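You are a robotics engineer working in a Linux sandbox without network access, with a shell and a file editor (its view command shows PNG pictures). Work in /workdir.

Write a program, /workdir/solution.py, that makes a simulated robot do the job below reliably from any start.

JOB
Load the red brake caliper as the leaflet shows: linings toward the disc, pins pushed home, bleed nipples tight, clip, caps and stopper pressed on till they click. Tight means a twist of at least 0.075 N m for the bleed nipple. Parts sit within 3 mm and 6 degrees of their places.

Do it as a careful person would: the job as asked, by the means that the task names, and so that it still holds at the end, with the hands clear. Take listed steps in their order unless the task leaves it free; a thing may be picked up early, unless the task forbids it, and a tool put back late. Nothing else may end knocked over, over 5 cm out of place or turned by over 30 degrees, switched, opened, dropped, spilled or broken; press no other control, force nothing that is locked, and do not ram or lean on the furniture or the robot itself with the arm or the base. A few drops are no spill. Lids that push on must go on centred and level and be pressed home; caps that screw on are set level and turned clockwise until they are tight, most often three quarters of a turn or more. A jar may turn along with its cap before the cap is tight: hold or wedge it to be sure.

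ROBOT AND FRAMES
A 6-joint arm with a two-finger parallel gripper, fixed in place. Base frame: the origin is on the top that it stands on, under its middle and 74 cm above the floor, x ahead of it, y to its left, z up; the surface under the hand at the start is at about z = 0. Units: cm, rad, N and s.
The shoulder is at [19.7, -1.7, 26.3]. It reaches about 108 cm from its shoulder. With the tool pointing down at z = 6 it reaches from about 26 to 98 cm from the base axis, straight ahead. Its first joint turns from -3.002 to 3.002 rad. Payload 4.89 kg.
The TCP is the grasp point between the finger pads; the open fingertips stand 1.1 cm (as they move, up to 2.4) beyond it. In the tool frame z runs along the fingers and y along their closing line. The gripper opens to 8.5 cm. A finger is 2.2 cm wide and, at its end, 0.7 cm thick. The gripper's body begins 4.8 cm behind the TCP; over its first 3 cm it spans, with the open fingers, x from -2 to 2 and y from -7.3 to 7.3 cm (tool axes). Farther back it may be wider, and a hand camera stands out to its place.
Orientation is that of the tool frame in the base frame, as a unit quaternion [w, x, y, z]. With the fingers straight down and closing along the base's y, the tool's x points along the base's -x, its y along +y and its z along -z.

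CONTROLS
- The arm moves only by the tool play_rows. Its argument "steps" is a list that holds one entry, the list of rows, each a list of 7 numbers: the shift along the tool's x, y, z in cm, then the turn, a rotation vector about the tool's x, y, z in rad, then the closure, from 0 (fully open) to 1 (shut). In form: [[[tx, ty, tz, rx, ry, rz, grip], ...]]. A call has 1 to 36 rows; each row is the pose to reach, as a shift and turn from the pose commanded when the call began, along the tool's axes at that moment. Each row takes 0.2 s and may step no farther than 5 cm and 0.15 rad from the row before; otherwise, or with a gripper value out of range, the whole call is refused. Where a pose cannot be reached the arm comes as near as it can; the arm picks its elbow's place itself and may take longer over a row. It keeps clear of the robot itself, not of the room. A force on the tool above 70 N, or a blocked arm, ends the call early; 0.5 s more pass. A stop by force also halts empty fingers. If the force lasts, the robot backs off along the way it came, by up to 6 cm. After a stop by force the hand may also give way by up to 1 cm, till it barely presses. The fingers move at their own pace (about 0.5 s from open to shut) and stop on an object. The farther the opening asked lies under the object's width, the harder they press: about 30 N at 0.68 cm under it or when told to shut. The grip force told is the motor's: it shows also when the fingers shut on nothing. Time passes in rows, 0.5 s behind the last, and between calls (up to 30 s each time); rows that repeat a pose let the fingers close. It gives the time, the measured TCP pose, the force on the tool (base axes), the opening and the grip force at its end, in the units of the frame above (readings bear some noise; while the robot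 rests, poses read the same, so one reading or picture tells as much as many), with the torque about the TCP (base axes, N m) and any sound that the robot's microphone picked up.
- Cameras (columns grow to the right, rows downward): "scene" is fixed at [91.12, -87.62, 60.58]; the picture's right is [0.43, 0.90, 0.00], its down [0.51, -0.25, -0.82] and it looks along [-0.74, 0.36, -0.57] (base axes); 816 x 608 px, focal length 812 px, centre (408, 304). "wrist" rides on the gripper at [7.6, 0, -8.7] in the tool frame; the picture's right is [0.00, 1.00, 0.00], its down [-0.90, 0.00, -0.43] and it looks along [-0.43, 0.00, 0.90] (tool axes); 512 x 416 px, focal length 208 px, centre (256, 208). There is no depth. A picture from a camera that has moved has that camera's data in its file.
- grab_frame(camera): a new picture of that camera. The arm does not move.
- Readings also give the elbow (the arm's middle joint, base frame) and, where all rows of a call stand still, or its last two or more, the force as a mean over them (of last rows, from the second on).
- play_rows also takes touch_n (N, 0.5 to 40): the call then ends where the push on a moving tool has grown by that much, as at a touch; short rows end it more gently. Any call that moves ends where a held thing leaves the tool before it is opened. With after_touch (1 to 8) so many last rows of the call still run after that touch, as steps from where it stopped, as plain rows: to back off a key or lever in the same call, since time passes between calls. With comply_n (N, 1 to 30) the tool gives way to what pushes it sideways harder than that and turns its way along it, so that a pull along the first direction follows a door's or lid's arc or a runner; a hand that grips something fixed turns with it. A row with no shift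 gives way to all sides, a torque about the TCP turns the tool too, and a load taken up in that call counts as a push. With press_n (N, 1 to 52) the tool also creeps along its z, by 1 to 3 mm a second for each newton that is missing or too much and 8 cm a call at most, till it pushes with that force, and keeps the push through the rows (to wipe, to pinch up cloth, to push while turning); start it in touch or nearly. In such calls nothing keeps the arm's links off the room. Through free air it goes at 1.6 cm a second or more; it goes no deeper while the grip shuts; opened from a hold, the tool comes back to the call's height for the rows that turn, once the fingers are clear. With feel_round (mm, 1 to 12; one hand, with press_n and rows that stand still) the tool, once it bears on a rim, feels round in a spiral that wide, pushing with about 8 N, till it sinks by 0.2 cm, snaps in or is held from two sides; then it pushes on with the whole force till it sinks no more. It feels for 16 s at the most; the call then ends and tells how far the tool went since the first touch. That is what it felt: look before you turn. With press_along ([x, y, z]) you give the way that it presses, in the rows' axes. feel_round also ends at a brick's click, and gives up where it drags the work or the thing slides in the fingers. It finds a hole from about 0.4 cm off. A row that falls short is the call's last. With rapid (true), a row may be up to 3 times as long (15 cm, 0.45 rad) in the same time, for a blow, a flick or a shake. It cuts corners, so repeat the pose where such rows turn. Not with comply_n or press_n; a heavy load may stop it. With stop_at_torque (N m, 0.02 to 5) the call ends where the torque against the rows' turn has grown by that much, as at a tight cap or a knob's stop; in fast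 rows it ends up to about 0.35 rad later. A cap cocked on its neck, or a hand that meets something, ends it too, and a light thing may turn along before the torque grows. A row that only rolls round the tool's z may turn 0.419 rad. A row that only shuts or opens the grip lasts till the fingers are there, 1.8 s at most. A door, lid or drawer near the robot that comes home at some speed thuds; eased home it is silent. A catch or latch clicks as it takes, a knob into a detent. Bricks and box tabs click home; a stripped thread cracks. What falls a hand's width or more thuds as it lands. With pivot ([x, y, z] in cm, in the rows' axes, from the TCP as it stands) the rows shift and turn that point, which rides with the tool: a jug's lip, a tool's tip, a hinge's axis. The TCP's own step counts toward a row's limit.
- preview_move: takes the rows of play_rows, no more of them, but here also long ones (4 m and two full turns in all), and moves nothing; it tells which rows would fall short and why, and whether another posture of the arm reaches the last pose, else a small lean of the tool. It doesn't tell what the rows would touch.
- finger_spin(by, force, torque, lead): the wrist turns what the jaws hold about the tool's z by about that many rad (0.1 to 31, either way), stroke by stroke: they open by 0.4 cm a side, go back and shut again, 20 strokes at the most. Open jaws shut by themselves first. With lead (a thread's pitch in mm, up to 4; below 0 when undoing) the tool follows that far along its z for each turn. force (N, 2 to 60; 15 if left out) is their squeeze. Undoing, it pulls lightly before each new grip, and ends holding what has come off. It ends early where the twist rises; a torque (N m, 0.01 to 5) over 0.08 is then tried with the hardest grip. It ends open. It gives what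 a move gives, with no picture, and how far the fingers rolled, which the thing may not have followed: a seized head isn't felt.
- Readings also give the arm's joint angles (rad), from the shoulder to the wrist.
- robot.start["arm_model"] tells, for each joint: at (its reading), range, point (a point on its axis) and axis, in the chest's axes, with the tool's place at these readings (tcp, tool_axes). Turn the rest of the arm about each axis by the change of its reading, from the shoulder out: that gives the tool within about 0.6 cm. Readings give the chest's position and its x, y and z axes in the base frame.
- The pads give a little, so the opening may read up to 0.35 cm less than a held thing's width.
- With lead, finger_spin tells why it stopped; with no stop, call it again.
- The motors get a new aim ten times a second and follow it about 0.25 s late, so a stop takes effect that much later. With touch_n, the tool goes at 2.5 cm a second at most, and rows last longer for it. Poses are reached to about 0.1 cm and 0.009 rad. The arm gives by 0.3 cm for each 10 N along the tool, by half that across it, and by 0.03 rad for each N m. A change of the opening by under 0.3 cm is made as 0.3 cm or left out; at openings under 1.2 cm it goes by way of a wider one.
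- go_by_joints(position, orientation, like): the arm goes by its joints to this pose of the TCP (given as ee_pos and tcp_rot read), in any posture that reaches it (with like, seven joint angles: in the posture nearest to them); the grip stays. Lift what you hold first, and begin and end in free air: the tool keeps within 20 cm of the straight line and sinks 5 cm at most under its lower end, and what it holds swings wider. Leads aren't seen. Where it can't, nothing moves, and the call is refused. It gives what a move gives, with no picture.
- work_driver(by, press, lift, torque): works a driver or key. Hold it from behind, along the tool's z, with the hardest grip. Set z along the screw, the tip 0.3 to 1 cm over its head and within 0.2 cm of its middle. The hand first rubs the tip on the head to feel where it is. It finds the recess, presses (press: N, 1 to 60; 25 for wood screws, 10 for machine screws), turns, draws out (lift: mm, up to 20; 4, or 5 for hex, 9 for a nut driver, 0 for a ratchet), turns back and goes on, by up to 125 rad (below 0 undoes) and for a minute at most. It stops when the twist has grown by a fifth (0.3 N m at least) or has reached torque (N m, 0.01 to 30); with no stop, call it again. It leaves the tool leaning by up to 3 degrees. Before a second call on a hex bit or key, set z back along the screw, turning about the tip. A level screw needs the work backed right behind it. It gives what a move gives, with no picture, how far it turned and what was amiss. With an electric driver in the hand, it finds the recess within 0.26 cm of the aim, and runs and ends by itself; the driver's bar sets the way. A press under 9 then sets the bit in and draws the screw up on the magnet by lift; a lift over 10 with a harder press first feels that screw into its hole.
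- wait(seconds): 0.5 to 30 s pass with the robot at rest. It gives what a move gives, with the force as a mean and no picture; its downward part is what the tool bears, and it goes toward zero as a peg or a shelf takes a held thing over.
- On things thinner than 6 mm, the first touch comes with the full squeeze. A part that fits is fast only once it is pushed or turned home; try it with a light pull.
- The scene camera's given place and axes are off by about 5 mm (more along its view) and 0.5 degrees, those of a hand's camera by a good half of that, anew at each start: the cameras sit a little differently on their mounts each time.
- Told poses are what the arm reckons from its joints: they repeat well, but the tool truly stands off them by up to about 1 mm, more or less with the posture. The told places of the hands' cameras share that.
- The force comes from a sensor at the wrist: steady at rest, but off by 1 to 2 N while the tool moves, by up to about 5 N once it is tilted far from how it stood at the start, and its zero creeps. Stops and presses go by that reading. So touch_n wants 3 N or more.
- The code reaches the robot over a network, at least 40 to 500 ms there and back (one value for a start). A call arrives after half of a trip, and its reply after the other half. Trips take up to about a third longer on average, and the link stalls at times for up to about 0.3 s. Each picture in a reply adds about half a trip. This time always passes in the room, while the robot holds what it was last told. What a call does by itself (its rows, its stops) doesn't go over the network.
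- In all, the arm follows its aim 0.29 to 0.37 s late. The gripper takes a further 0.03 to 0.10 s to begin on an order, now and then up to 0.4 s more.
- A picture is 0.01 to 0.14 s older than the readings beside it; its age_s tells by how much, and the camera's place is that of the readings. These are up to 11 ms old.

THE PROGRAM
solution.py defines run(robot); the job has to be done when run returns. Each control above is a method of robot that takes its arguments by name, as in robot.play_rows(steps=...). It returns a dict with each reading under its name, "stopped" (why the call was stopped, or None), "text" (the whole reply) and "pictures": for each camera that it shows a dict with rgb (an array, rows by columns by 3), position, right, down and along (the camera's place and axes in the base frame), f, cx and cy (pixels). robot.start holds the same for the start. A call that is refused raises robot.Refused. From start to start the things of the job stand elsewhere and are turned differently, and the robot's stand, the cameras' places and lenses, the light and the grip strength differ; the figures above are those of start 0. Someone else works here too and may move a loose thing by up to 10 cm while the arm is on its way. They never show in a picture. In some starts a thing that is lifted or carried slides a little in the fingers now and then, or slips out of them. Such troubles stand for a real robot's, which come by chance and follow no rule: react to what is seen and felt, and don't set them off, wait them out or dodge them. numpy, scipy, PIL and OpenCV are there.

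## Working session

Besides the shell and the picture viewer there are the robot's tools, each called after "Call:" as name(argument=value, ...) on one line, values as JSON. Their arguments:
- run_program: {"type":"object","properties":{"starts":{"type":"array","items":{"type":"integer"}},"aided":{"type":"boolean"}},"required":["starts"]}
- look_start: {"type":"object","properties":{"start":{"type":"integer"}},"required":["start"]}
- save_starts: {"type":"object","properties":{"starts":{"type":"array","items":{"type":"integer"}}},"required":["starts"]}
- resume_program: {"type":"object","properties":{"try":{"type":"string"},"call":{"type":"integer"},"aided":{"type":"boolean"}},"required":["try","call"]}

Start 0 reads:
clock: 0.0
ee_pos: [12.64, -54.93, 31.28]
tcp_rot: [-0.001, -0.002, 1.0, -0.001]
ft_force: [0.0, 0.0, 0.0]
ft_torque: [0.0, 0.0, 0.0]
opening: 8.51
gripper_force: 0.0
joint angles: [-1.695, 0.155, 0.0, 1.747, 1.904, 1.573, -1.698]
elbow: [5.89, -6.59, 68.31]
chest position: [-0.0, 0.01, 26.29]
chest axes: [[1.0, 0.0004, 0.0], [-0.0004, 1.0, 0.0], [0.0, 0.0, 1.0]]
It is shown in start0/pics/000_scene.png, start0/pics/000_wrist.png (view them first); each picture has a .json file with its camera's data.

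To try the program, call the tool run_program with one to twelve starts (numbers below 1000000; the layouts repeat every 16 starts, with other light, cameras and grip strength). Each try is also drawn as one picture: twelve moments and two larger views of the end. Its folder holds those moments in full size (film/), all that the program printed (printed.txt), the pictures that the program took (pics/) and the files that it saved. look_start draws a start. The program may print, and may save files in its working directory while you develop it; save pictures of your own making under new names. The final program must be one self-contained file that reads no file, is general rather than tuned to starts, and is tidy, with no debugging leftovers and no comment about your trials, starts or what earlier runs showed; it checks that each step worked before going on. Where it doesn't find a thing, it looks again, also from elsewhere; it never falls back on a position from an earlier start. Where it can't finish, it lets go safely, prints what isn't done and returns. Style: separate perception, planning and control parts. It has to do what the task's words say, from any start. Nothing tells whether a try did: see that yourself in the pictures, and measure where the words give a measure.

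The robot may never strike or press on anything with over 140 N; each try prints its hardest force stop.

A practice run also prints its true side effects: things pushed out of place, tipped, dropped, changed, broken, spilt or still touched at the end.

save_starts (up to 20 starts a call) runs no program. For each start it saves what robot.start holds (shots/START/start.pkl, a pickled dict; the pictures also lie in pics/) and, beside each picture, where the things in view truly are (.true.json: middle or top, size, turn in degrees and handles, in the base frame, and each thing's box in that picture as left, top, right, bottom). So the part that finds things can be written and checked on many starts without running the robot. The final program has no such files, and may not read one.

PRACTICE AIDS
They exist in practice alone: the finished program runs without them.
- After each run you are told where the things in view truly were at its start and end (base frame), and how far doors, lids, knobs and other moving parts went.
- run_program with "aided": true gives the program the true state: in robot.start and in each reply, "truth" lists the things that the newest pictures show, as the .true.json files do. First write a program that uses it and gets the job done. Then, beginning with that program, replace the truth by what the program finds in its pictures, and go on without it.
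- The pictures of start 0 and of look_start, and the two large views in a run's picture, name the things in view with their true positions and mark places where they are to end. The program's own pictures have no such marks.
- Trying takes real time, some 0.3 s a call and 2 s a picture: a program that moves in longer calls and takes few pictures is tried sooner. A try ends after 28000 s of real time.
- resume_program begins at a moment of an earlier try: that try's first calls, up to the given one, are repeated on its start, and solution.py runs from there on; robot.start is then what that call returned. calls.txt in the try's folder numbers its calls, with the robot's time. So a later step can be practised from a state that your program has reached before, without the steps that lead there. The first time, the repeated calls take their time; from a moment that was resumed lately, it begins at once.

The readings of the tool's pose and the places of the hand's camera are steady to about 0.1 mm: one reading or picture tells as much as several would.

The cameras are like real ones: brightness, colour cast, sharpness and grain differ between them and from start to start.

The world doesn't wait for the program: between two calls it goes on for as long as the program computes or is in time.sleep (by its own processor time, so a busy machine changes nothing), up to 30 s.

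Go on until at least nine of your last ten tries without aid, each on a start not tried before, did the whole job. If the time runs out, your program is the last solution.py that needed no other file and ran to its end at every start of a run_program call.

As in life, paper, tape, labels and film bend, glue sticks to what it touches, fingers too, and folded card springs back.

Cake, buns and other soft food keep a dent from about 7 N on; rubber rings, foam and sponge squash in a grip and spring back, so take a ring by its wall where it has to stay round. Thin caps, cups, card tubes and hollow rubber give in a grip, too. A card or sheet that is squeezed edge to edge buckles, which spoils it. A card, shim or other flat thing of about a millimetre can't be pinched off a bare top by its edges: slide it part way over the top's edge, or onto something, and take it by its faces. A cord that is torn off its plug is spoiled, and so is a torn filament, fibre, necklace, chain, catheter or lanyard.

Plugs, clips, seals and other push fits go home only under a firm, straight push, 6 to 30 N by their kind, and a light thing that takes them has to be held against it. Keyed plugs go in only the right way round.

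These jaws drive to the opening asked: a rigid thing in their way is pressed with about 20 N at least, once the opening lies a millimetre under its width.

```bash
cd /workdir; ls -laR . | head -50; cat start0/pics/*.json; nproc; free -g; python3 -V; pip list 2>/dev/null
```

```text
.:
total 16
drwxr-xr-x  4 agent agent 4096 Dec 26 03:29 .
drwxr-xr-x 22 root  root  4096 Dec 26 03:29 ..
drwxr-xr-x  2 agent agent 4096 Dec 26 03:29 pics
drwxr-xr-x  3 agent agent 4096 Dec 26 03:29 start0

./pics:
total 8
drwxr-xr-x 2 agent agent 4096 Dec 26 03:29 .
drwxr-xr-x 4 agent agent 4096 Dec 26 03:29 ..

./start0:
total 12
drwxr-xr-x 3 agent agent 4096 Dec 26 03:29 .
drwxr-xr-x 4 agent agent 4096 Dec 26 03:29 ..
drwxr-xr-x 2 agent agent 4096 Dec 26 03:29 pics

./start0/pics:
total 1068
drwxr-xr-x 2 agent agent   4096 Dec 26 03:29 .
drwxr-xr-x 3 agent agent   4096 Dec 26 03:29 ..
-rw-r--r-- 1 agent agent    194 Jan  1  1970 000_scene.json
-rw-r--r-- 1 agent agent 739432 Jan  1  1970 000_scene.png
-rw-r--r-- 1 agent agent    193 Jan  1  1970 000_wrist.json
-rw-r--r-- 1 agent agent 334404 Jan  1  1970 000_wrist.png
{"position": [91.12, -87.62, 60.58], "right": [0.432, 0.9019, 0.0], "down": [0.5122, -0.2453, -0.8231], "along": [-0.7423, 0.3556, -0.5679], "f": 812.5, "cx": 408.0, "cy": 304.0, "age_s": 0.038}{"position": [5.07, -54.96, 40.04], "right": [-0.0044, 1.0, -0.0004], "down": [0.9038, 0.0041, 0.4278], "along": [0.4278, 0.0016, -0.9039], "f": 208.1, "cx": 256.0, "cy": 208.0, "age_s": 0.041}2
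               total        used        free      shared  buff/cache   available
Mem:               3           0           3           0           0           3
Swap:              0           0           0
Python 3.13.15
```

View /workdir/start0/pics/000_scene.png

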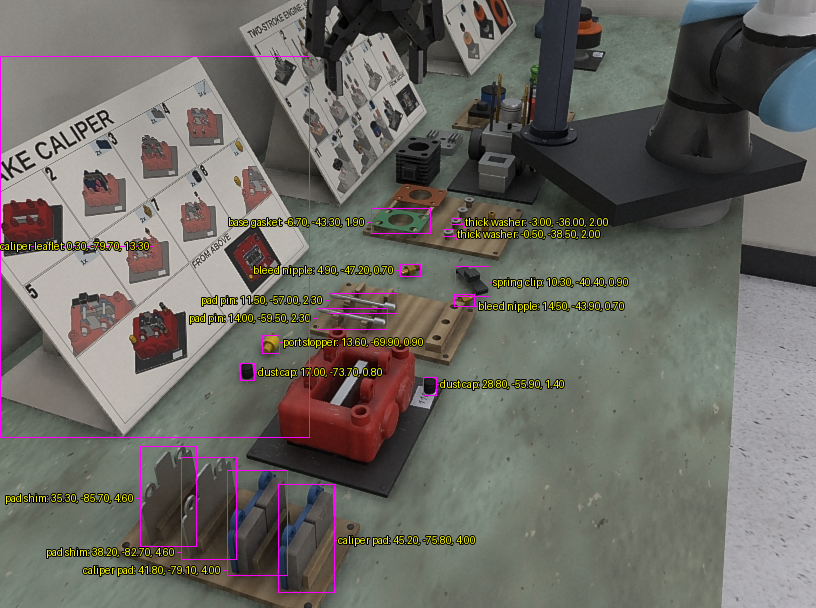

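View /workdir/start0/pics/000_wrist.png

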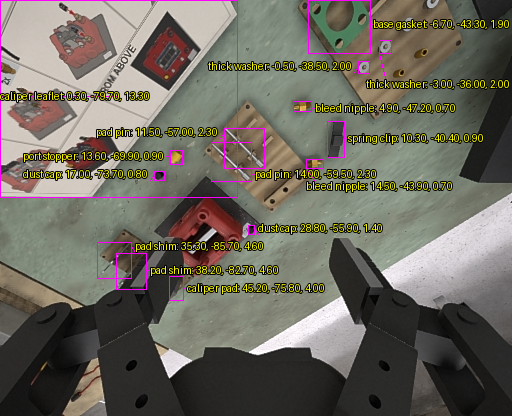

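Call:
save_starts(starts=[0,1,2,3,4,5,6,7,8,9,10,11,12,13,14,15])

```text
shots/0: start.pkl, pics/000_scene.true.json, pics/000_wrist.true.json
shots/1: start.pkl, pics/000_scene.true.json, pics/000_wrist.true.json
shots/2: start.pkl, pics/000_scene.true.json, pics/000_wrist.true.json
shots/3: start.pkl, pics/000_scene.true.json, pics/000_wrist.true.json
shots/4: start.pkl, pics/000_scene.true.json, pics/000_wrist.true.json
shots/5: start.pkl, pics/000_scene.true.json, pics/000_wrist.true.json
shots/6: start.pkl, pics/000_scene.true.json, pics/000_wrist.true.json
shots/7: start.pkl, pics/000_scene.true.json, pics/000_wrist.true.json
shots/8: start.pkl, pics/000_scene.true.json, pics/000_wrist.true.json
shots/9: start.pkl, pics/000_scene.true.json, pics/000_wrist.true.json
shots/10: start.pkl, pics/000_scene.true.json, pics/000_wrist.true.json
shots/11: start.pkl, pics/000_scene.true.json, pics/000_wrist.true.json
shots/12: start.pkl, pics/000_scene.true.json, pics/000_wrist.true.json
shots/13: start.pkl, pics/000_scene.true.json, pics/000_wrist.true.json
shots/14: start.pkl, pics/000_scene.true.json, pics/000_wrist.true.json
shots/15: start.pkl, pics/000_scene.true.json, pics/000_wrist.true.json
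```

Call:
look_start(start=1)

```text
clock: 0.0
ee_pos: [41.03, 24.38, 34.98]
tcp_rot: [0.0, 0.0, 1.0, 0.0]
ft_force: [0.0, 0.0, 0.0]
ft_torque: [0.0, 0.0, 0.0]
opening: 8.53
gripper_force: 0.0
joint angles: [0.29, -0.182, 0.0, 1.983, 1.801, 1.571, 0.29]
elbow: [-1.61, -1.49, 68.1]
chest position: [0.0, -0.01, 26.3]
chest axes: [[1.0, 0.0, 0.0], [0.0, 1.0, 0.0], [0.0, 0.0, 1.0]]
pictures: runs/002_start1/pics/000_scene.png, runs/002_start1/pics/000_wrist.png
```

```bash
cd /workdir; ls -R shots/0 runs; python3 -c "
import pickle,json
s=pickle.load(open('shots/0/start.pkl','rb'))
for k,v in s.items():
    if k!='pictures': print(k,':',v)
for k,v in s['pictures'].items():
    print(k,{a:(b if a!='rgb' else b.shape) for a,b in v.items()})
for t in json.load(open('shots/0/pics/000_scene.true.json')): print(t)
"; cat shots/0/pics/000_wrist.true.json; python3 -c "
import numpy, scipy, cv2, PIL; print(numpy.__version__, scipy.__version__, cv2.__version__, PIL.__version__)
import pkgutil; print([m.name for m in pkgutil.iter_modules() if 'site-packages' in str(m.module_finder)])"
```

```text
runs:
002_start1

runs/002_start1:
pics

runs/002_start1/pics:
000_scene.json
000_scene.png
000_wrist.json
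000_wrist.png

shots/0:
pics
start.pkl

shots/0/pics:
000_scene.json
000_scene.png
000_scene.true.json
000_wrist.json
000_wrist.png
000_wrist.true.json
stopped : None
text : clock: 0.0
ee_pos: [12.64, -54.93, 31.28]
tcp_rot: [-0.001, -0.002, 1.0, -0.001]
ft_force: [0.0, 0.0, 0.0]
ft_torque: [0.0, 0.0, 0.0]
opening: 8.51
gripper_force: 0.0
joint angles: [-1.695, 0.155, 0.0, 1.747, 1.904, 1.573, -1.698]
elbow: [5.89, -6.59, 68.31]
chest position: [-0.0, 0.01, 26.29]
chest axes: [[1.0, 0.0004, 0.0], [-0.0004, 1.0, 0.0], [0.0, 0.0, 1.0]]
clock : 0.0
ee_pos : [12.64, -54.93, 31.28]
tcp_rot : [-0.001, -0.002, 1.0, -0.001]
ft_force : [0.0, 0.0, 0.0]
ft_torque : [0.0, 0.0, 0.0]
opening : 8.51
gripper_force : 0.0
joint angles : [-1.695, 0.155, 0.0, 1.747, 1.904, 1.573, -1.698]
elbow : [5.89, -6.59, 68.31]
chest position : [-0.0, 0.01, 26.29]
chest axes : [[1.0, 0.0004, 0.0], [-0.0004, 1.0, 0.0], [0.0, 0.0, 1.0]]
arm_model : {'at': [-1.69454, 0.15603, 0.0, 1.74742, 1.90485, 1.57307, -1.69855], 'range': [[-2.96706, 2.96706], [-1.65806, 1.95477], [0.0, 0.0], [0.03491, 2.86234], [-1.15192, 4.76475], [-2.96706, 2.96706], [-3.05433, 3.05433]], 'point': [[6.0, 0.0, 0.0], [19.69, -1.7, 0.0], [19.69, -1.7, 0.0], [5.88, -6.64, 41.99], [1.3, -43.41, 29.19], [13.91, -44.98, 29.19], [12.65, -54.91, 19.2]], 'axis': [[0.0, 0.0, 1.0], [0.9923, -0.1235, 0.0], [0.0, 0.0, 0.0], [0.9923, -0.1235, 0.0], [-0.9923, 0.1235, 0.0], [0.1235, 0.9923, -0.0014], [-0.0025, -0.0011, -1.0]], 'slides': [False, False, False, False, False, False, False], 'tcp': [12.61, -54.93, 4.99], 'tool_axes': [[-1.0, -0.0039, 0.0025], [-0.0039, 1.0, -0.0011], [-0.0025, -0.0011, -1.0]]}
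scene {'position': array([ 91.12, -87.62,  60.58]), 'right': array([0.432 , 0.9019, 0.    ]), 'down': array([ 0.5122, -0.2453, -0.8231]), 'along': array([-0.7423,  0.3556, -0.5679]), 'f': 812.5, 'cx': 408.0, 'cy': 304.0, 'age_s': 0.038, 'rgb': (608, 816, 3)}
wrist {'position': array([  5.07, -54.96,  40.04]), 'right': array([-4.4e-03,  1.0e+00, -4.0e-04]), 'down': array([0.9038, 0.0041, 0.4278]), 'along': array([ 0.4278,  0.0016, -0.9039]), 'f': 208.1, 'cx': 256.0, 'cy': 208.0, 'age_s': 0.041, 'rgb': (416, 512, 3)}
time_s
things
{"time_s": 0.0, "things": [{"name": "caliper pad", "centre": [45.2, -75.8, 4.0], "size": [7.8, 1.5, 6.5], "yaw": 135.0, "tilt": 2, "foot_top_z": [0.8, 7.3], "box": [169, 276, 183, 300]}, {"name": "pad shim", "centre": [38.2, -82.7, 4.6], "size": [7.8, 0.2, 7.6], "yaw": 135.0, "tilt": 0, "foot_top_z": [0.8, 8.4], "box": [116, 253, 146, 289]}, {"name": "pad pin", "centre": [11.5, -57.0, 2.3], "size": [1.2, 1.2, 9.2], "yaw": 135.0, "tilt": 90, "foot_top_z": [1.6, 3.0], "box": [224, 128, 264, 168]}, {"name": "caliper pad", "centre": [41.8, -79.1, 4.0], "size": [7.8, 1.5, 6.5], "yaw": 135.0, "tilt": 2, "foot_top_z": [0.8, 7.3]}, {"name": "pad shim", "centre": [35.3, -85.7, 4.6], "size": [7.8, 0.2, 7.6], "yaw": 135.0, "tilt": 0, "foot_top_z": [0.8, 8.4], "box": [97, 242, 131, 278]}, {"name": "pad pin", "centre": [14.0, -59.5, 2.3], "size": [1.2, 1.2, 9.2], "yaw": 135.0, "tilt": 90, "foot_top_z": [1.6, 3.0], "box": [211, 142, 251, 181]}, {"name": "spring clip", "centre": [10.3, -40.4, 0.9], "size": [6.2, 1.8, 1.8], "yaw": -180.0, "tilt": 0, "foot_top_z": [0.0, 1.8], "box": [327, 121, 344, 157]}, {"name": "bleed nipple", "centre": [14.5, -43.9, 0.7], "size": [1.6, 1.4, 3.0], "yaw": -171.0, "tilt": 90, "foot_top_z": [0.0, 1.4], "box": [306, 159, 323, 168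]}, {"name": "bleed nipple", "centre": [4.9, -47.2, 0.7], "size": [1.6, 1.4, 3.0], "yaw": 9.0, "tilt": 90, "foot_top_z": [0.0, 1.4], "box": [293, 101, 311, 111]}, {"name": "dust cap", "centre": [28.8, -55.9, 1.4], "size": [1.4, 1.4, 1.6], "yaw": 43.0, "tilt": 0, "foot_top_z": [0.6, 2.2], "box": [248, 225, 254, 234]}, {"name": "dust cap", "centre": [17.0, -73.7, 0.8], "size": [1.4, 1.4, 1.6], "yaw": -71.0, "tilt": 0, "foot_top_z": [0.0, 1.6], "box": [154, 171, 164, 180]}, {"name": "port stopper", "centre": [13.6, -69.9, 0.9], "size": [1.7, 1.7, 2.4], "yaw": -40.0, "tilt": 90, "foot_top_z": [0.0, 1.7], "box": [170, 150, 182, 164]}, {"name": "caliper leaflet", "centre": [0.3, -79.7, 13.3], "size": [42.0, 19.3, 26.5], "yaw": 133.0, "tilt": 0, "foot_top_z": [0.0, 26.5], "box": [0, 0, 237, 197]}, {"name": "thick washer", "centre": [-0.5, -38.5, 2.0], "size": [1.5, 1.5, 0.3], "yaw": 135.0, "tilt": 0, "foot_top_z": [1.8, 2.1], "box": [358, 61, 369, 73]}, {"name": "base gasket", "centre": [-6.7, -43.3, 1.9], "size": [5.8, 7.6, 0.2], "yaw": 135.0, "tilt": 0, "foot_top_z": [1.8, 2.0], "box": [308, 0, 370, 53]}, {"name": "thick washer", "centre": [-3.0, -36.0, 2.0], "size": [1.5, 1.5, 0.3], "yaw": 135.0, "tilt": 0, "foot_top_z": [1.8, 2.1], "box": [379, 40, 391, 53]}]}2.3.5 1.16.1 4.12.0 12.3.0
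['OpenGL', 'PIL', 'absl', 'etils', 'fsspec', 'glfw', 'importlib_resources', 'mujoco', 'numpy', 'scipy', 'typing_extensions', 'zipp']
```

View /workdir/runs/002_start1/pics/000_scene.png

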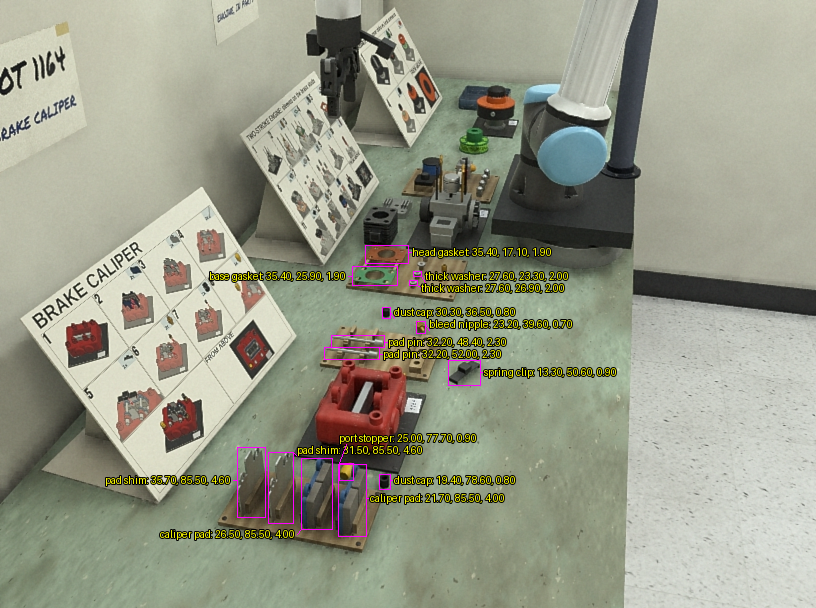

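```bash
cd /workdir; mkdir -p tmp; cat > tmp/mont.py <<'E'
import pickle,json,numpy as np
from PIL import Image
for g in range(4):
    W=Image.new('RGB',(1632,1216))
    for i in range(4):
        s=pickle.load(open(f'shots/{g*4+i}/start.pkl','rb'))
        W.paste(Image.fromarray(s['pictures']['scene']['rgb']),((i%2)*816,(i//2)*608))
    W.save(f'tmp/m{g}.png')
for k in range(16):
    s=pickle.load(open(f'shots/{k}/start.pkl','rb'))
    print(k,s['ee_pos'],s['tcp_rot'],s['joint angles'],s['pictures']['scene']['position'],s['pictures']['scene']['along'],s['pictures']['scene']['f'],s['pictures']['wrist']['f'],s['pictures']['wrist']['position'])
    T={}
    for c in('scene','wrist'):
        for t in json.load(open(f'shots/{k}/pics/000_{c}.true.json'))['things']:
            T[(t['name'],tuple(t['centre']))]=t
    for key in sorted(T):
        t=T[key]
        if t['name'] in('thick washer','base gasket','head gasket'):continue
        print('    ',t['name'],t['centre'],t['yaw'],t['tilt'],t['foot_top_z'])
E
python3 tmp/mont.py
```

```text
0 [12.64, -54.93, 31.28] [-0.001, -0.002, 1.0, -0.001] [-1.695, 0.155, 0.0, 1.747, 1.904, 1.573, -1.698] [ 91.12 -87.62  60.58] [-0.7423  0.3556 -0.5679] 812.5 208.1 [  5.07 -54.96  40.04]
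     bleed nipple [4.9, -47.2, 0.7] 9.0 90 [0.0, 1.4]
     bleed nipple [14.5, -43.9, 0.7] -171.0 90 [0.0, 1.4]
     caliper leaflet [0.3, -79.7, 13.3] 133.0 0 [0.0, 26.5]
     caliper pad [41.8, -79.1, 4.0] 135.0 2 [0.8, 7.3]
     caliper pad [45.2, -75.8, 4.0] 135.0 2 [0.8, 7.3]
     dust cap [17.0, -73.7, 0.8] -71.0 0 [0.0, 1.6]
     dust cap [28.8, -55.9, 1.4] 43.0 0 [0.6, 2.2]
     pad pin [11.5, -57.0, 2.3] 135.0 90 [1.6, 3.0]
     pad pin [14.0, -59.5, 2.3] 135.0 90 [1.6, 3.0]
     pad shim [35.3, -85.7, 4.6] 135.0 0 [0.8, 8.4]
     pad shim [38.2, -82.7, 4.6] 135.0 0 [0.8, 8.4]
     port stopper [13.6, -69.9, 0.9] -40.0 90 [0.0, 1.7]
     spring clip [10.3, -40.4, 0.9] -180.0 0 [0.0, 1.8]
1 [41.03, 24.38, 34.98] [0.0, 0.0, 1.0, 0.0] [0.29, -0.182, 0.0, 1.983, 1.801, 1.571, 0.29] [ -3.29 159.98  82.59] [ 0.202  -0.8241 -0.5291] 835.2 208.1 [33.35 24.33 43.74]
     bleed nipple [23.2, 39.6, 0.7] -147.0 90 [0.0, 1.4]
     bleed nipple [23.2, 55.5, 0.8] -13.0 77 [-0.6, 2.2]
     caliper pad [21.7, 85.5, 4.0] -90.0 2 [0.8, 7.3]
     caliper pad [26.5, 85.5, 4.0] -90.0 2 [0.8, 7.3]
     dust cap [19.4, 78.6, 0.8] -58.0 180 [0.0, 1.6]
     dust cap [30.3, 36.5, 0.8] 171.0 0 [0.0, 1.6]
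     pad pin [32.2, 48.4, 2.3] -90.0 90 [1.6, 3.0]
     pad pin [32.2, 52.0, 2.3] -90.0 90 [1.6, 3.0]
     pad shim [31.5, 85.5, 4.6] -90.0 0 [0.8, 8.4]
     pad shim [35.7, 85.5, 4.6] -90.0 0 [0.8, 8.4]
     port stopper [25.0, 77.7, 0.9] -96.0 90 [0.0, 1.7]
     spring clip [13.3, 50.6, 0.9] -117.0 0 [0.0, 1.8]
2 [4.96, 58.64, 36.32] [0.0, 0.0, 1.0, 0.0] [1.358, 0.204, 0.0, 1.557, 1.759, 1.571, 1.358] [-19.03 110.43  72.66] [ 0.5199 -0.5262 -0.6729] 808.6 208.1 [-2.63 58.7  45.08]
     bleed nipple [39.1, 42.7, 0.7] -144.0 90 [0.0, 1.4]
     bleed nipple [40.0, 61.5, 0.7] 144.0 90 [0.0, 1.4]
     caliper pad [21.7, 85.5, 4.0] -90.0 2 [0.8, 7.3]
     caliper pad [26.5, 85.5, 4.0] -90.0 2 [0.8, 7.3]
     dust cap [11.7, 42.8, 0.8] -33.0 0 [0.0, 1.6]
     dust cap [34.1, 37.5, 0.8] 52.0 0 [0.0, 1.6]
     pad pin [32.2, 48.4, 2.3] -90.0 90 [1.6, 3.0]
     pad pin [32.2, 52.0, 2.3] -90.0 90 [1.6, 3.0]
     pad shim [31.5, 85.5, 4.6] -90.0 0 [0.8, 8.4]
     pad shim [35.7, 85.5, 4.6] -90.0 0 [0.8, 8.4]
     port stopper [17.2, 51.4, 0.9] 65.0 90 [0.0, 1.7]
     spring clip [36.7, 70.0, 0.9] 106.0 0 [0.0, 1.8]
3 [19.22, 42.75, 35.54] [0.0, 0.0, 1.0, 0.0] [0.967, -0.131, 0.0, 1.923, 1.794, 1.571, 0.967] [  8.35 102.6   85.17] [ 0.2158 -0.554  -0.804 ] 754.9 208.1 [11.53 42.75 44.32]
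     bleed nipple [11.4, 50.5, 0.7] -1.0 90 [0.0, 1.4]
     bleed nipple [37.3, 53.9, 0.7] -94.0 90 [0.0, 1.4]
     caliper pad [21.7, 75.5, 4.0] -90.0 2 [0.8, 7.3]
     caliper pad [26.5, 75.5, 4.0] -90.0 2 [0.8, 7.3]
     dust cap [39.6, 59.5, 0.8] -144.0 0 [0.0, 1.6]
     dust cap [41.3, 50.8, 0.8] 80.0 0 [0.0, 1.6]
     pad pin [32.2, 38.4, 2.3] -90.0 90 [1.6, 3.0]
     pad pin [32.2, 42.0, 2.3] -90.0 90 [1.6, 3.0]
     pad shim [31.5, 75.5, 4.6] -90.0 0 [0.8, 8.4]
     pad shim [35.7, 75.5, 4.6] -90.0 0 [0.8, 8.4]
     port stopper [22.6, 26.4, 0.9] 6.0 90 [0.0, 1.7]
     spring clip [37.9, 32.0, 1.3] 136.0 8 [0.0, 2.6]
4 [32.87, 34.07, 34.4] [0.0, 0.0, 1.0, 0.0] [0.588, -0.159, 0.0, 1.979, 1.82, 1.571, 0.588] [ -9.54 115.95  73.28] [ 0.4152 -0.6272 -0.659 ] 740.3 208.1 [25.22 34.07 43.17]
     bleed nipple [16.4, 49.3, 0.7] 99.0 90 [0.0, 1.4]
     bleed nipple [18.5, 41.4, 0.7] -91.0 90 [0.0, 1.4]
     caliper pad [21.7, 85.5, 4.0] -90.0 2 [0.8, 7.3]
     caliper pad [26.5, 85.5, 4.0] -90.0 2 [0.8, 7.3]
     dust cap [16.3, 64.4, 0.7] 87.0 87 [-0.3, 1.6]
     dust cap [39.5, 35.8, 0.8] -96.0 0 [0.0, 1.6]
     pad pin [32.2, 48.4, 2.3] -90.0 90 [1.6, 3.0]
     pad pin [32.2, 52.0, 2.3] -90.0 90 [1.6, 3.0]
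     pad shim [31.5, 85.5, 4.6] -90.0 0 [0.8, 8.4]
     pad shim [35.7, 85.5, 4.6] -90.0 0 [0.8, 8.4]
     port stopper [21.7, 41.4, 0.8] -84.0 90 [-0.3, 2.0]
     spring clip [41.2, 62.3, 0.9] -126.0 0 [0.0, 1.8]
5 [12.53, -55.91, 31.39] [0.0, 0.0, 1.0, -0.001] [-1.695, 0.178, 0.0, 1.719, 1.897, 1.571, -1.695] [ 82.28 -59.2   86.86] [-0.5715  0.0752 -0.8171] 835.2 208.1 [  4.87 -55.93  40.16]
     bleed nipple [32.1, -51.0, 1.3] 25.0 90 [0.6, 2.0]
     bleed nipple [42.7, -61.2, 0.7] -61.0 90 [0.0, 1.4]
     caliper leaflet [7.5, -80.9, 13.3] 136.0 0 [0.0, 26.5]
     caliper pad [41.8, -72.1, 4.0] 135.0 2 [0.8, 7.3]
     caliper pad [45.2, -68.7, 4.0] 135.0 2 [0.8, 7.3]
     dust cap [9.6, -63.2, 0.8] -78.0 0 [0.0, 1.6]
     dust cap [20.2, -67.6, 0.8] 76.0 0 [0.0, 1.6]
     pad pin [11.5, -49.9, 2.3] 135.0 90 [1.6, 3.0]
     pad pin [14.0, -52.4, 2.3] 135.0 90 [1.6, 3.0]
     pad shim [35.3, -78.6, 4.6] 135.0 0 [0.8, 8.4]
     pad shim [38.2, -75.7, 4.6] 135.0 0 [0.8, 8.4]
     port stopper [3.0, -52.1, 0.8] -108.0 90 [-0.3, 2.0]
     spring clip [35.8, -46.7, 0.9] 172.0 0 [0.0, 1.8]
6 [31.62, -51.62, 36.71] [0.0, 0.0, 1.0, 0.0] [-1.346, 0.178, 0.0, 1.578, 1.756, 1.571, -1.344] [ 94.31 -65.06  70.42] [-0.7281  0.0991 -0.6783] 835.2 208.1 [ 24.04 -51.65  45.46]
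     bleed nipple [8.4, -40.7, 0.7] -135.0 90 [0.0, 1.4]
     bleed nipple [36.4, -68.6, 0.7] -74.0 90 [-0.3, 1.8]
     caliper pad [41.8, -72.1, 4.0] 135.0 2 [0.8, 7.3]
     caliper pad [45.2, -68.7, 4.0] 135.0 2 [0.8, 7.3]
     dust cap [-2.9, -49.2, 0.8] -138.0 0 [0.0, 1.6]
     dust cap [19.0, -65.8, 0.8] -32.0 0 [0.0, 1.6]
     pad pin [11.5, -49.9, 2.3] 135.0 90 [1.6, 3.0]
     pad pin [14.0, -52.4, 2.3] 135.0 90 [1.6, 3.0]
     pad shim [35.3, -78.6, 4.6] 135.0 0 [0.8, 8.4]
     pad shim [38.2, -75.7, 4.6] 135.0 0 [0.8, 8.4]
     port stopper [49.7, -58.2, 0.9] -43.0 90 [0.0, 1.7]
     spring clip [25.4, -72.3, 0.9] 47.0 0 [0.0, 1.8]
7 [22.47, -53.55, 27.72] [0.0, 0.0, 1.0, 0.0] [-1.513, 0.204, 0.0, 1.787, 1.991, 1.571, -1.513] [112.13 -63.2   62.87] [-0.8602  0.0827 -0.5032] 825.6 208.1 [ 14.81 -53.5   36.47]
     bleed nipple [11.6, -32.2, 0.7] -84.0 90 [0.0, 1.4]
     bleed nipple [23.1, -49.6, 0.7] -78.0 90 [-0.3, 1.8]
     caliper leaflet [13.9, -86.7, 13.3] 134.0 0 [0.0, 26.5]
     caliper pad [41.8, -72.1, 4.0] 135.0 2 [0.8, 7.3]
     caliper pad [45.1, -68.7, 4.0] 135.0 2 [0.8, 7.3]
     dust cap [15.4, -62.4, 0.8] -107.0 0 [0.0, 1.6]
     dust cap [48.9, -52.1, 0.8] -32.0 0 [0.0, 1.6]
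     pad pin [11.5, -50.0, 2.3] 135.0 90 [1.6, 3.0]
     pad pin [14.0, -52.4, 2.3] 135.0 90 [1.6, 3.0]
     pad shim [35.2, -78.6, 4.6] 135.0 0 [0.8, 8.4]
     pad shim [38.2, -75.7, 4.6] 135.0 0 [0.8, 8.4]
     port stopper [16.2, -68.4, 0.9] -38.0 90 [0.0, 1.7]
     spring clip [5.8, -42.7, 0.9] 3.0 0 [0.0, 1.8]
8 [25.91, 57.04, 33.42] [-0.001, 0.0, 1.0, -0.001] [1.011, 0.262, 0.0, 1.56, 1.82, 1.571, 1.011] [  4.49 -11.52  61.02] [ 0.2589  0.7764 -0.5746] 767.4 208.1 [18.27 57.   42.21]
     bleed nipple [14.1, 37.1, 0.7] -55.0 90 [0.0, 1.4]
     bleed nipple [31.9, 72.7, 0.7] 133.0 90 [0.0, 1.4]
     caliper leaflet [56.4, 50.4, 13.3] -87.0 0 [0.0, 26.5]
     caliper pad [21.7, 80.5, 4.0] -90.0 2 [0.8, 7.3]
     caliper pad [26.5, 80.5, 4.0] -90.0 2 [0.8, 7.3]
     dust cap [24.3, 38.4, 1.6] 133.0 0 [0.8, 2.4]
     dust cap [40.2, 48.7, 0.8] -140.0 0 [0.0, 1.6]
     pad pin [32.2, 43.4, 2.3] -90.0 90 [1.6, 3.0]
     pad pin [32.2, 47.0, 2.3] -90.0 90 [1.6, 3.0]
     pad shim [31.5, 80.5, 4.6] -90.0 0 [0.8, 8.4]
     pad shim [35.7, 80.5, 4.6] -90.0 0 [0.8, 8.4]
     port stopper [28.7, 53.2, 1.5] -28.0 90 [0.6, 2.3]
     spring clip [24.7, 31.6, 0.9] -122.0 0 [0.0, 1.8]
9 [34.53, -48.25, 29.18] [0.0, 0.0, 1.0, 0.0] [-1.278, 0.192, 0.0, 1.763, 1.953, 1.571, -1.278] [ 84.42 -76.07  73.11] [-0.6285  0.2754 -0.7275] 835.2 208.1 [ 26.85 -48.28  37.93]
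     bleed nipple [29.8, -44.4, 0.7] 167.0 90 [0.0, 1.4]
     bleed nipple [35.3, -49.3, 0.7] -32.0 90 [0.0, 1.4]
     caliper leaflet [6.8, -76.3, 13.3] 135.0 0 [0.0, 26.5]
     caliper pad [41.8, -72.1, 4.0] 135.0 2 [0.8, 7.3]
     caliper pad [45.2, -68.7, 4.0] 135.0 2 [0.8, 7.3]
     dust cap [14.1, -64.8, 0.8] -88.0 0 [0.0, 1.6]
     dust cap [18.7, -63.9, 0.8] -37.0 0 [0.0, 1.6]
     pad pin [11.5, -49.9, 2.3] 135.0 90 [1.6, 3.0]
     pad pin [14.0, -52.4, 2.3] 135.0 90 [1.6, 3.0]
     pad shim [35.3, -78.6, 4.6] 135.0 0 [0.8, 8.4]
     pad shim [38.2, -75.7, 4.6] 135.0 0 [0.8, 8.4]
     port stopper [48.4, -63.0, 0.9] -61.0 90 [0.0, 1.7]
     spring clip [16.2, -39.3, 2.3] 13.0 0 [1.4, 3.2]
10 [16.64, 62.1, 33.34] [0.0, -0.001, 1.0, 0.0] [1.187, 0.321, 0.0, 1.484, 1.805, 1.571, 1.185] [ 13.48 131.36  72.79] [ 0.1123 -0.7036 -0.7017] 835.2 208.1 [ 8.94 62.1  42.13]
     bleed nipple [17.1, 67.5, 0.7] 154.0 90 [-0.3, 1.8]
     bleed nipple [34.3, 42.4, 0.7] 75.0 90 [0.0, 1.4]
     caliper pad [21.6, 90.5, 4.0] -90.0 2 [0.8, 7.3]
     caliper pad [26.4, 90.5, 4.0] -90.0 2 [0.8, 7.3]
     dust cap [10.3, 63.3, 0.8] 62.0 0 [0.0, 1.6]
     dust cap [18.5, 39.4, 0.8] 64.0 0 [0.0, 1.6]
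     pad pin [32.2, 53.5, 2.3] -90.0 90 [1.6, 3.0]
     pad pin [32.2, 57.0, 2.3] -90.0 90 [1.6, 3.0]
     pad shim [31.5, 90.5, 4.6] -90.0 0 [0.8, 8.4]
     pad shim [35.7, 90.5, 4.6] -90.0 0 [0.8, 8.4]
     port stopper [27.6, 43.0, 0.9] 51.0 90 [0.0, 1.8]
     spring clip [35.5, 76.2, 1.2] 19.0 6 [0.0, 2.4]
11 [43.73, 45.0, 37.55] [0.0, 0.0, 1.0, 0.0] [0.642, 0.201, 0.0, 1.531, 1.731, 1.571, 0.642] [ 10.85 115.62  83.72] [ 0.0807 -0.6443 -0.7605] 767.9 208.1 [36.06 44.97 46.28]
     bleed nipple [17.2, 47.3, 0.7] -133.0 90 [0.0, 1.4]
     bleed nipple [32.6, 59.9, 1.3] -15.0 90 [0.6, 2.0]
     caliper leaflet [51.6, 67.2, 13.3] -98.0 0 [0.0, 26.5]
     caliper pad [21.7, 80.5, 4.0] -90.0 2 [0.8, 7.3]
     caliper pad [26.5, 80.5, 4.0] -90.0 2 [0.8, 7.3]
     dust cap [11.1, 62.2, 0.8] 156.0 0 [0.0, 1.6]
     dust cap [14.9, 34.1, 0.8] -127.0 0 [0.0, 1.6]
     pad pin [32.2, 43.4, 2.3] -90.0 90 [1.6, 3.0]
     pad pin [32.2, 47.0, 2.3] -90.0 90 [1.6, 3.0]
     pad shim [31.5, 80.5, 4.6] -90.0 0 [0.8, 8.4]
     pad shim [35.7, 80.5, 4.6] -90.0 0 [0.8, 8.4]
     port stopper [18.4, 54.2, 1.5] 56.0 90 [0.3, 2.6]
     spring clip [38.7, 38.1, 1.0] 39.0 7 [0.0, 2.0]
12 [34.09, -49.5, 37.88] [0.0, 0.0, 1.0, 0.0] [-1.293, 0.157, 0.0, 1.573, 1.728, 1.571, -1.292] [ 91.67 -65.09  58.32] [-0.8557  0.0816 -0.511 ] 835.2 208.1 [ 26.48 -49.57  46.65]
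     bleed nipple [-0.1, -59.1, 0.7] 172.0 90 [0.0, 1.4]
     bleed nipple [1.6, -37.0, 0.7] -141.0 90 [0.0, 1.4]
     caliper pad [34.7, -72.1, 4.0] 135.0 2 [0.8, 7.3]
     caliper pad [38.1, -68.7, 4.0] 135.0 2 [0.8, 7.3]
     dust cap [12.5, -73.4, 0.8] 149.0 0 [0.0, 1.6]
     dust cap [15.9, -34.7, 0.8] 150.0 0 [0.0, 1.6]
     pad pin [4.4, -49.9, 2.3] 135.0 90 [1.6, 3.0]
     pad pin [6.9, -52.4, 2.3] 135.0 90 [1.6, 3.0]
     pad shim [28.2, -78.6, 4.6] 135.0 0 [0.8, 8.4]
     pad shim [31.1, -75.7, 4.6] 135.0 0 [0.8, 8.4]
     port stopper [17.8, -68.2, 0.9] -132.0 90 [0.0, 1.7]
     spring clip [23.8, -69.4, 0.9] 5.0 0 [0.0, 1.8]
13 [43.55, 40.92, 31.09] [0.0, 0.0, 1.0, 0.001] [0.585, 0.162, 0.0, 1.745, 1.909, 1.571, 0.583] [ 10.15 117.49  81.06] [ 0.1806 -0.6458 -0.7419] 804.7 208.1 [35.96 40.91 39.82]
     bleed nipple [17.0, 59.3, 0.7] -157.0 90 [-0.3, 1.8]
     bleed nipple [37.5, 65.6, 0.7] -122.0 90 [0.0, 1.4]
     caliper leaflet [53.1, 72.0, 13.3] -96.0 0 [0.0, 26.5]
     caliper pad [21.7, 80.5, 4.0] -90.0 2 [0.8, 7.3]
     caliper pad [26.5, 80.5, 4.0] -90.0 2 [0.8, 7.3]
     dust cap [33.4, 55.8, 1.4] -14.0 0 [0.6, 2.2]
     dust cap [37.6, 58.0, 0.8] -129.0 0 [0.0, 1.6]
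     pad pin [32.2, 43.4, 2.3] -90.0 90 [1.6, 3.0]
     pad pin [32.2, 47.0, 2.3] -90.0 90 [1.6, 3.0]
     pad shim [31.5, 80.5, 4.6] -90.0 0 [0.8, 8.4]
     pad shim [35.7, 80.5, 4.6] -90.0 0 [0.8, 8.4]
     port stopper [24.7, 31.4, 0.9] 46.0 90 [0.0, 1.7]
     spring clip [33.8, 34.1, 0.9] -22.0 180 [0.0, 1.8]
14 [5.42, -59.25, 36.23] [0.0, 0.0, 1.0, 0.0] [-1.81, 0.218, 0.0, 1.541, 1.759, 1.571, -1.808] [128.72 -42.85  84.31] [-0.8474 -0.0284 -0.5302] 835.2 208.1 [ -2.26 -59.21  44.98]
     bleed nipple [-3.0, -39.4, 0.7] 45.0 90 [0.0, 1.4]
     bleed nipple [18.6, -49.4, 1.3] 173.0 90 [0.6, 2.0]
     caliper leaflet [13.4, -79.4, 13.3] 141.0 0 [0.0, 26.5]
     caliper pad [38.2, -68.5, 4.0] 135.0 2 [0.8, 7.3]
     caliper pad [41.6, -65.1, 4.0] 135.0 2 [0.8, 7.3]
     dust cap [4.8, -53.9, 0.8] -145.0 0 [0.0, 1.6]
     dust cap [16.8, -32.0, 0.8] 125.0 0 [0.0, 1.6]
     pad pin [8.0, -46.4, 2.3] 135.0 90 [1.6, 3.0]
     pad pin [10.5, -48.9, 2.3] 135.0 90 [1.6, 3.0]
     pad shim [31.7, -75.1, 4.6] 135.0 0 [0.8, 8.4]
     pad shim [34.7, -72.1, 4.6] 135.0 0 [0.8, 8.4]
     port stopper [36.3, -47.4, 0.9] -78.0 90 [0.0, 1.7]
     spring clip [23.8, -37.8, 0.9] -87.0 0 [0.0, 1.8]
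15 [39.73, 45.34, 30.61] [0.0, 0.001, 1.0, 0.0] [0.691, 0.188, 0.0, 1.726, 1.915, 1.571, 0.695] [-19.83 108.02  71.09] [ 0.52   -0.5298 -0.67  ] 799.9 208.1 [32.1  45.41 39.39]
     bleed nipple [38.3, 62.4, 0.7] 23.0 90 [0.0, 1.4]
     bleed nipple [40.8, 53.5, 0.7] -62.0 90 [0.0, 1.4]
     caliper leaflet [55.0, 66.6, 13.3] -93.0 0 [0.0, 26.5]
     caliper pad [21.7, 85.5, 4.0] -90.0 2 [0.8, 7.3]
     caliper pad [26.5, 85.5, 4.0] -90.0 2 [0.8, 7.3]
     dust cap [26.4, 40.1, 0.8] 68.0 0 [0.0, 1.6]
     dust cap [38.4, 73.6, 0.8] -56.0 0 [0.0, 1.6]
     pad pin [32.2, 48.4, 2.3] -90.0 90 [1.6, 3.0]
     pad pin [32.2, 52.0, 2.3] -90.0 90 [1.6, 3.0]
     pad shim [31.5, 85.5, 4.6] -90.0 0 [0.8, 8.4]
     pad shim [35.7, 85.5, 4.6] -90.0 0 [0.8, 8.4]
     port stopper [15.7, 62.0, 0.9] -4.0 90 [0.0, 1.7]
     spring clip [32.3, 37.9, 0.9] 64.0 0 [0.0, 1.8]
```

View /workdir/tmp/m0.png

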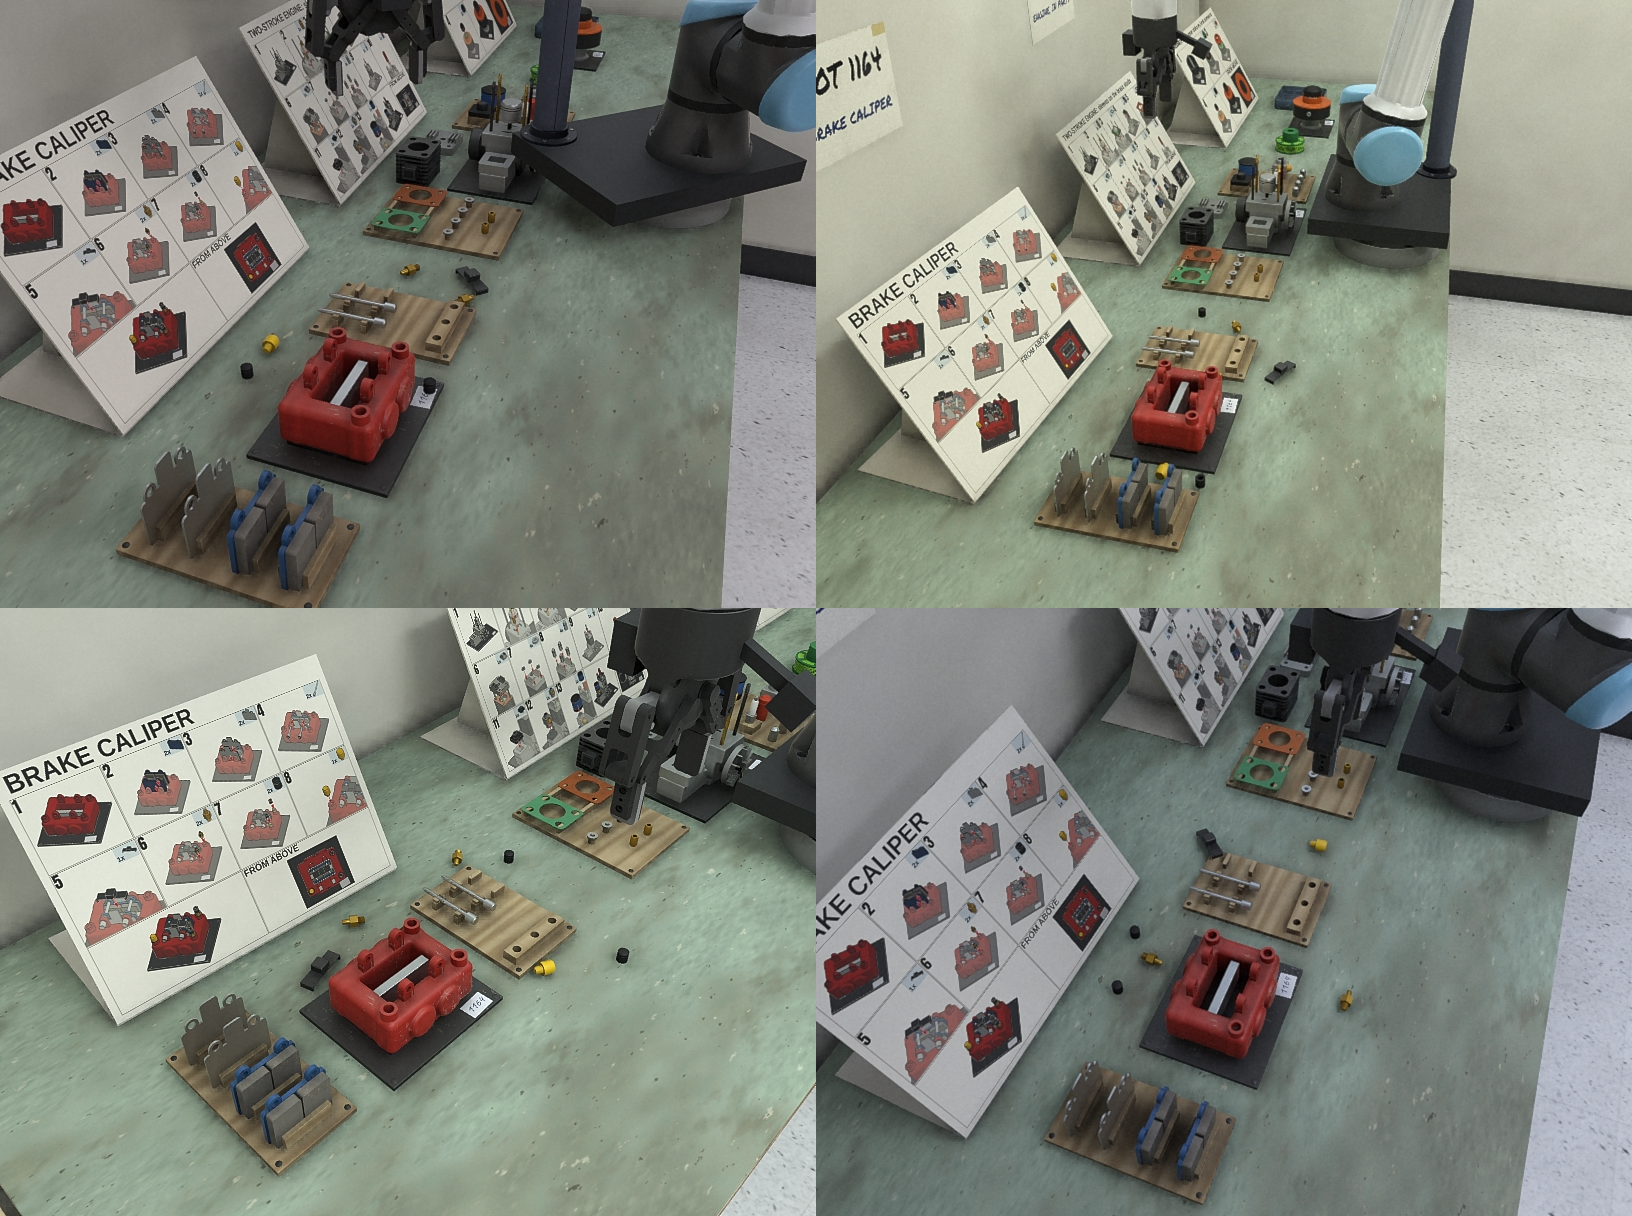

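```bash
cd /workdir; cat > tmp/leaf.py <<'E'
import pickle,json,numpy as np,cv2
s=pickle.load(open('shots/2/start.pkl','rb'))
im=s['pictures']['scene']['rgb']
src=np.float32([[-20,160],[318,47],[398,262],[117,417]])
dst=np.float32([[0,0],[1600,0],[1600,1100],[0,1100]])
H=cv2.getPerspectiveTransform(src,dst)
cv2.imwrite('tmp/leaf.png',cv2.warpPerspective(im[...,::-1],H,(1600,1100),flags=cv2.INTER_CUBIC))
E
python3 tmp/leaf.py
```

```text
(no output)
```

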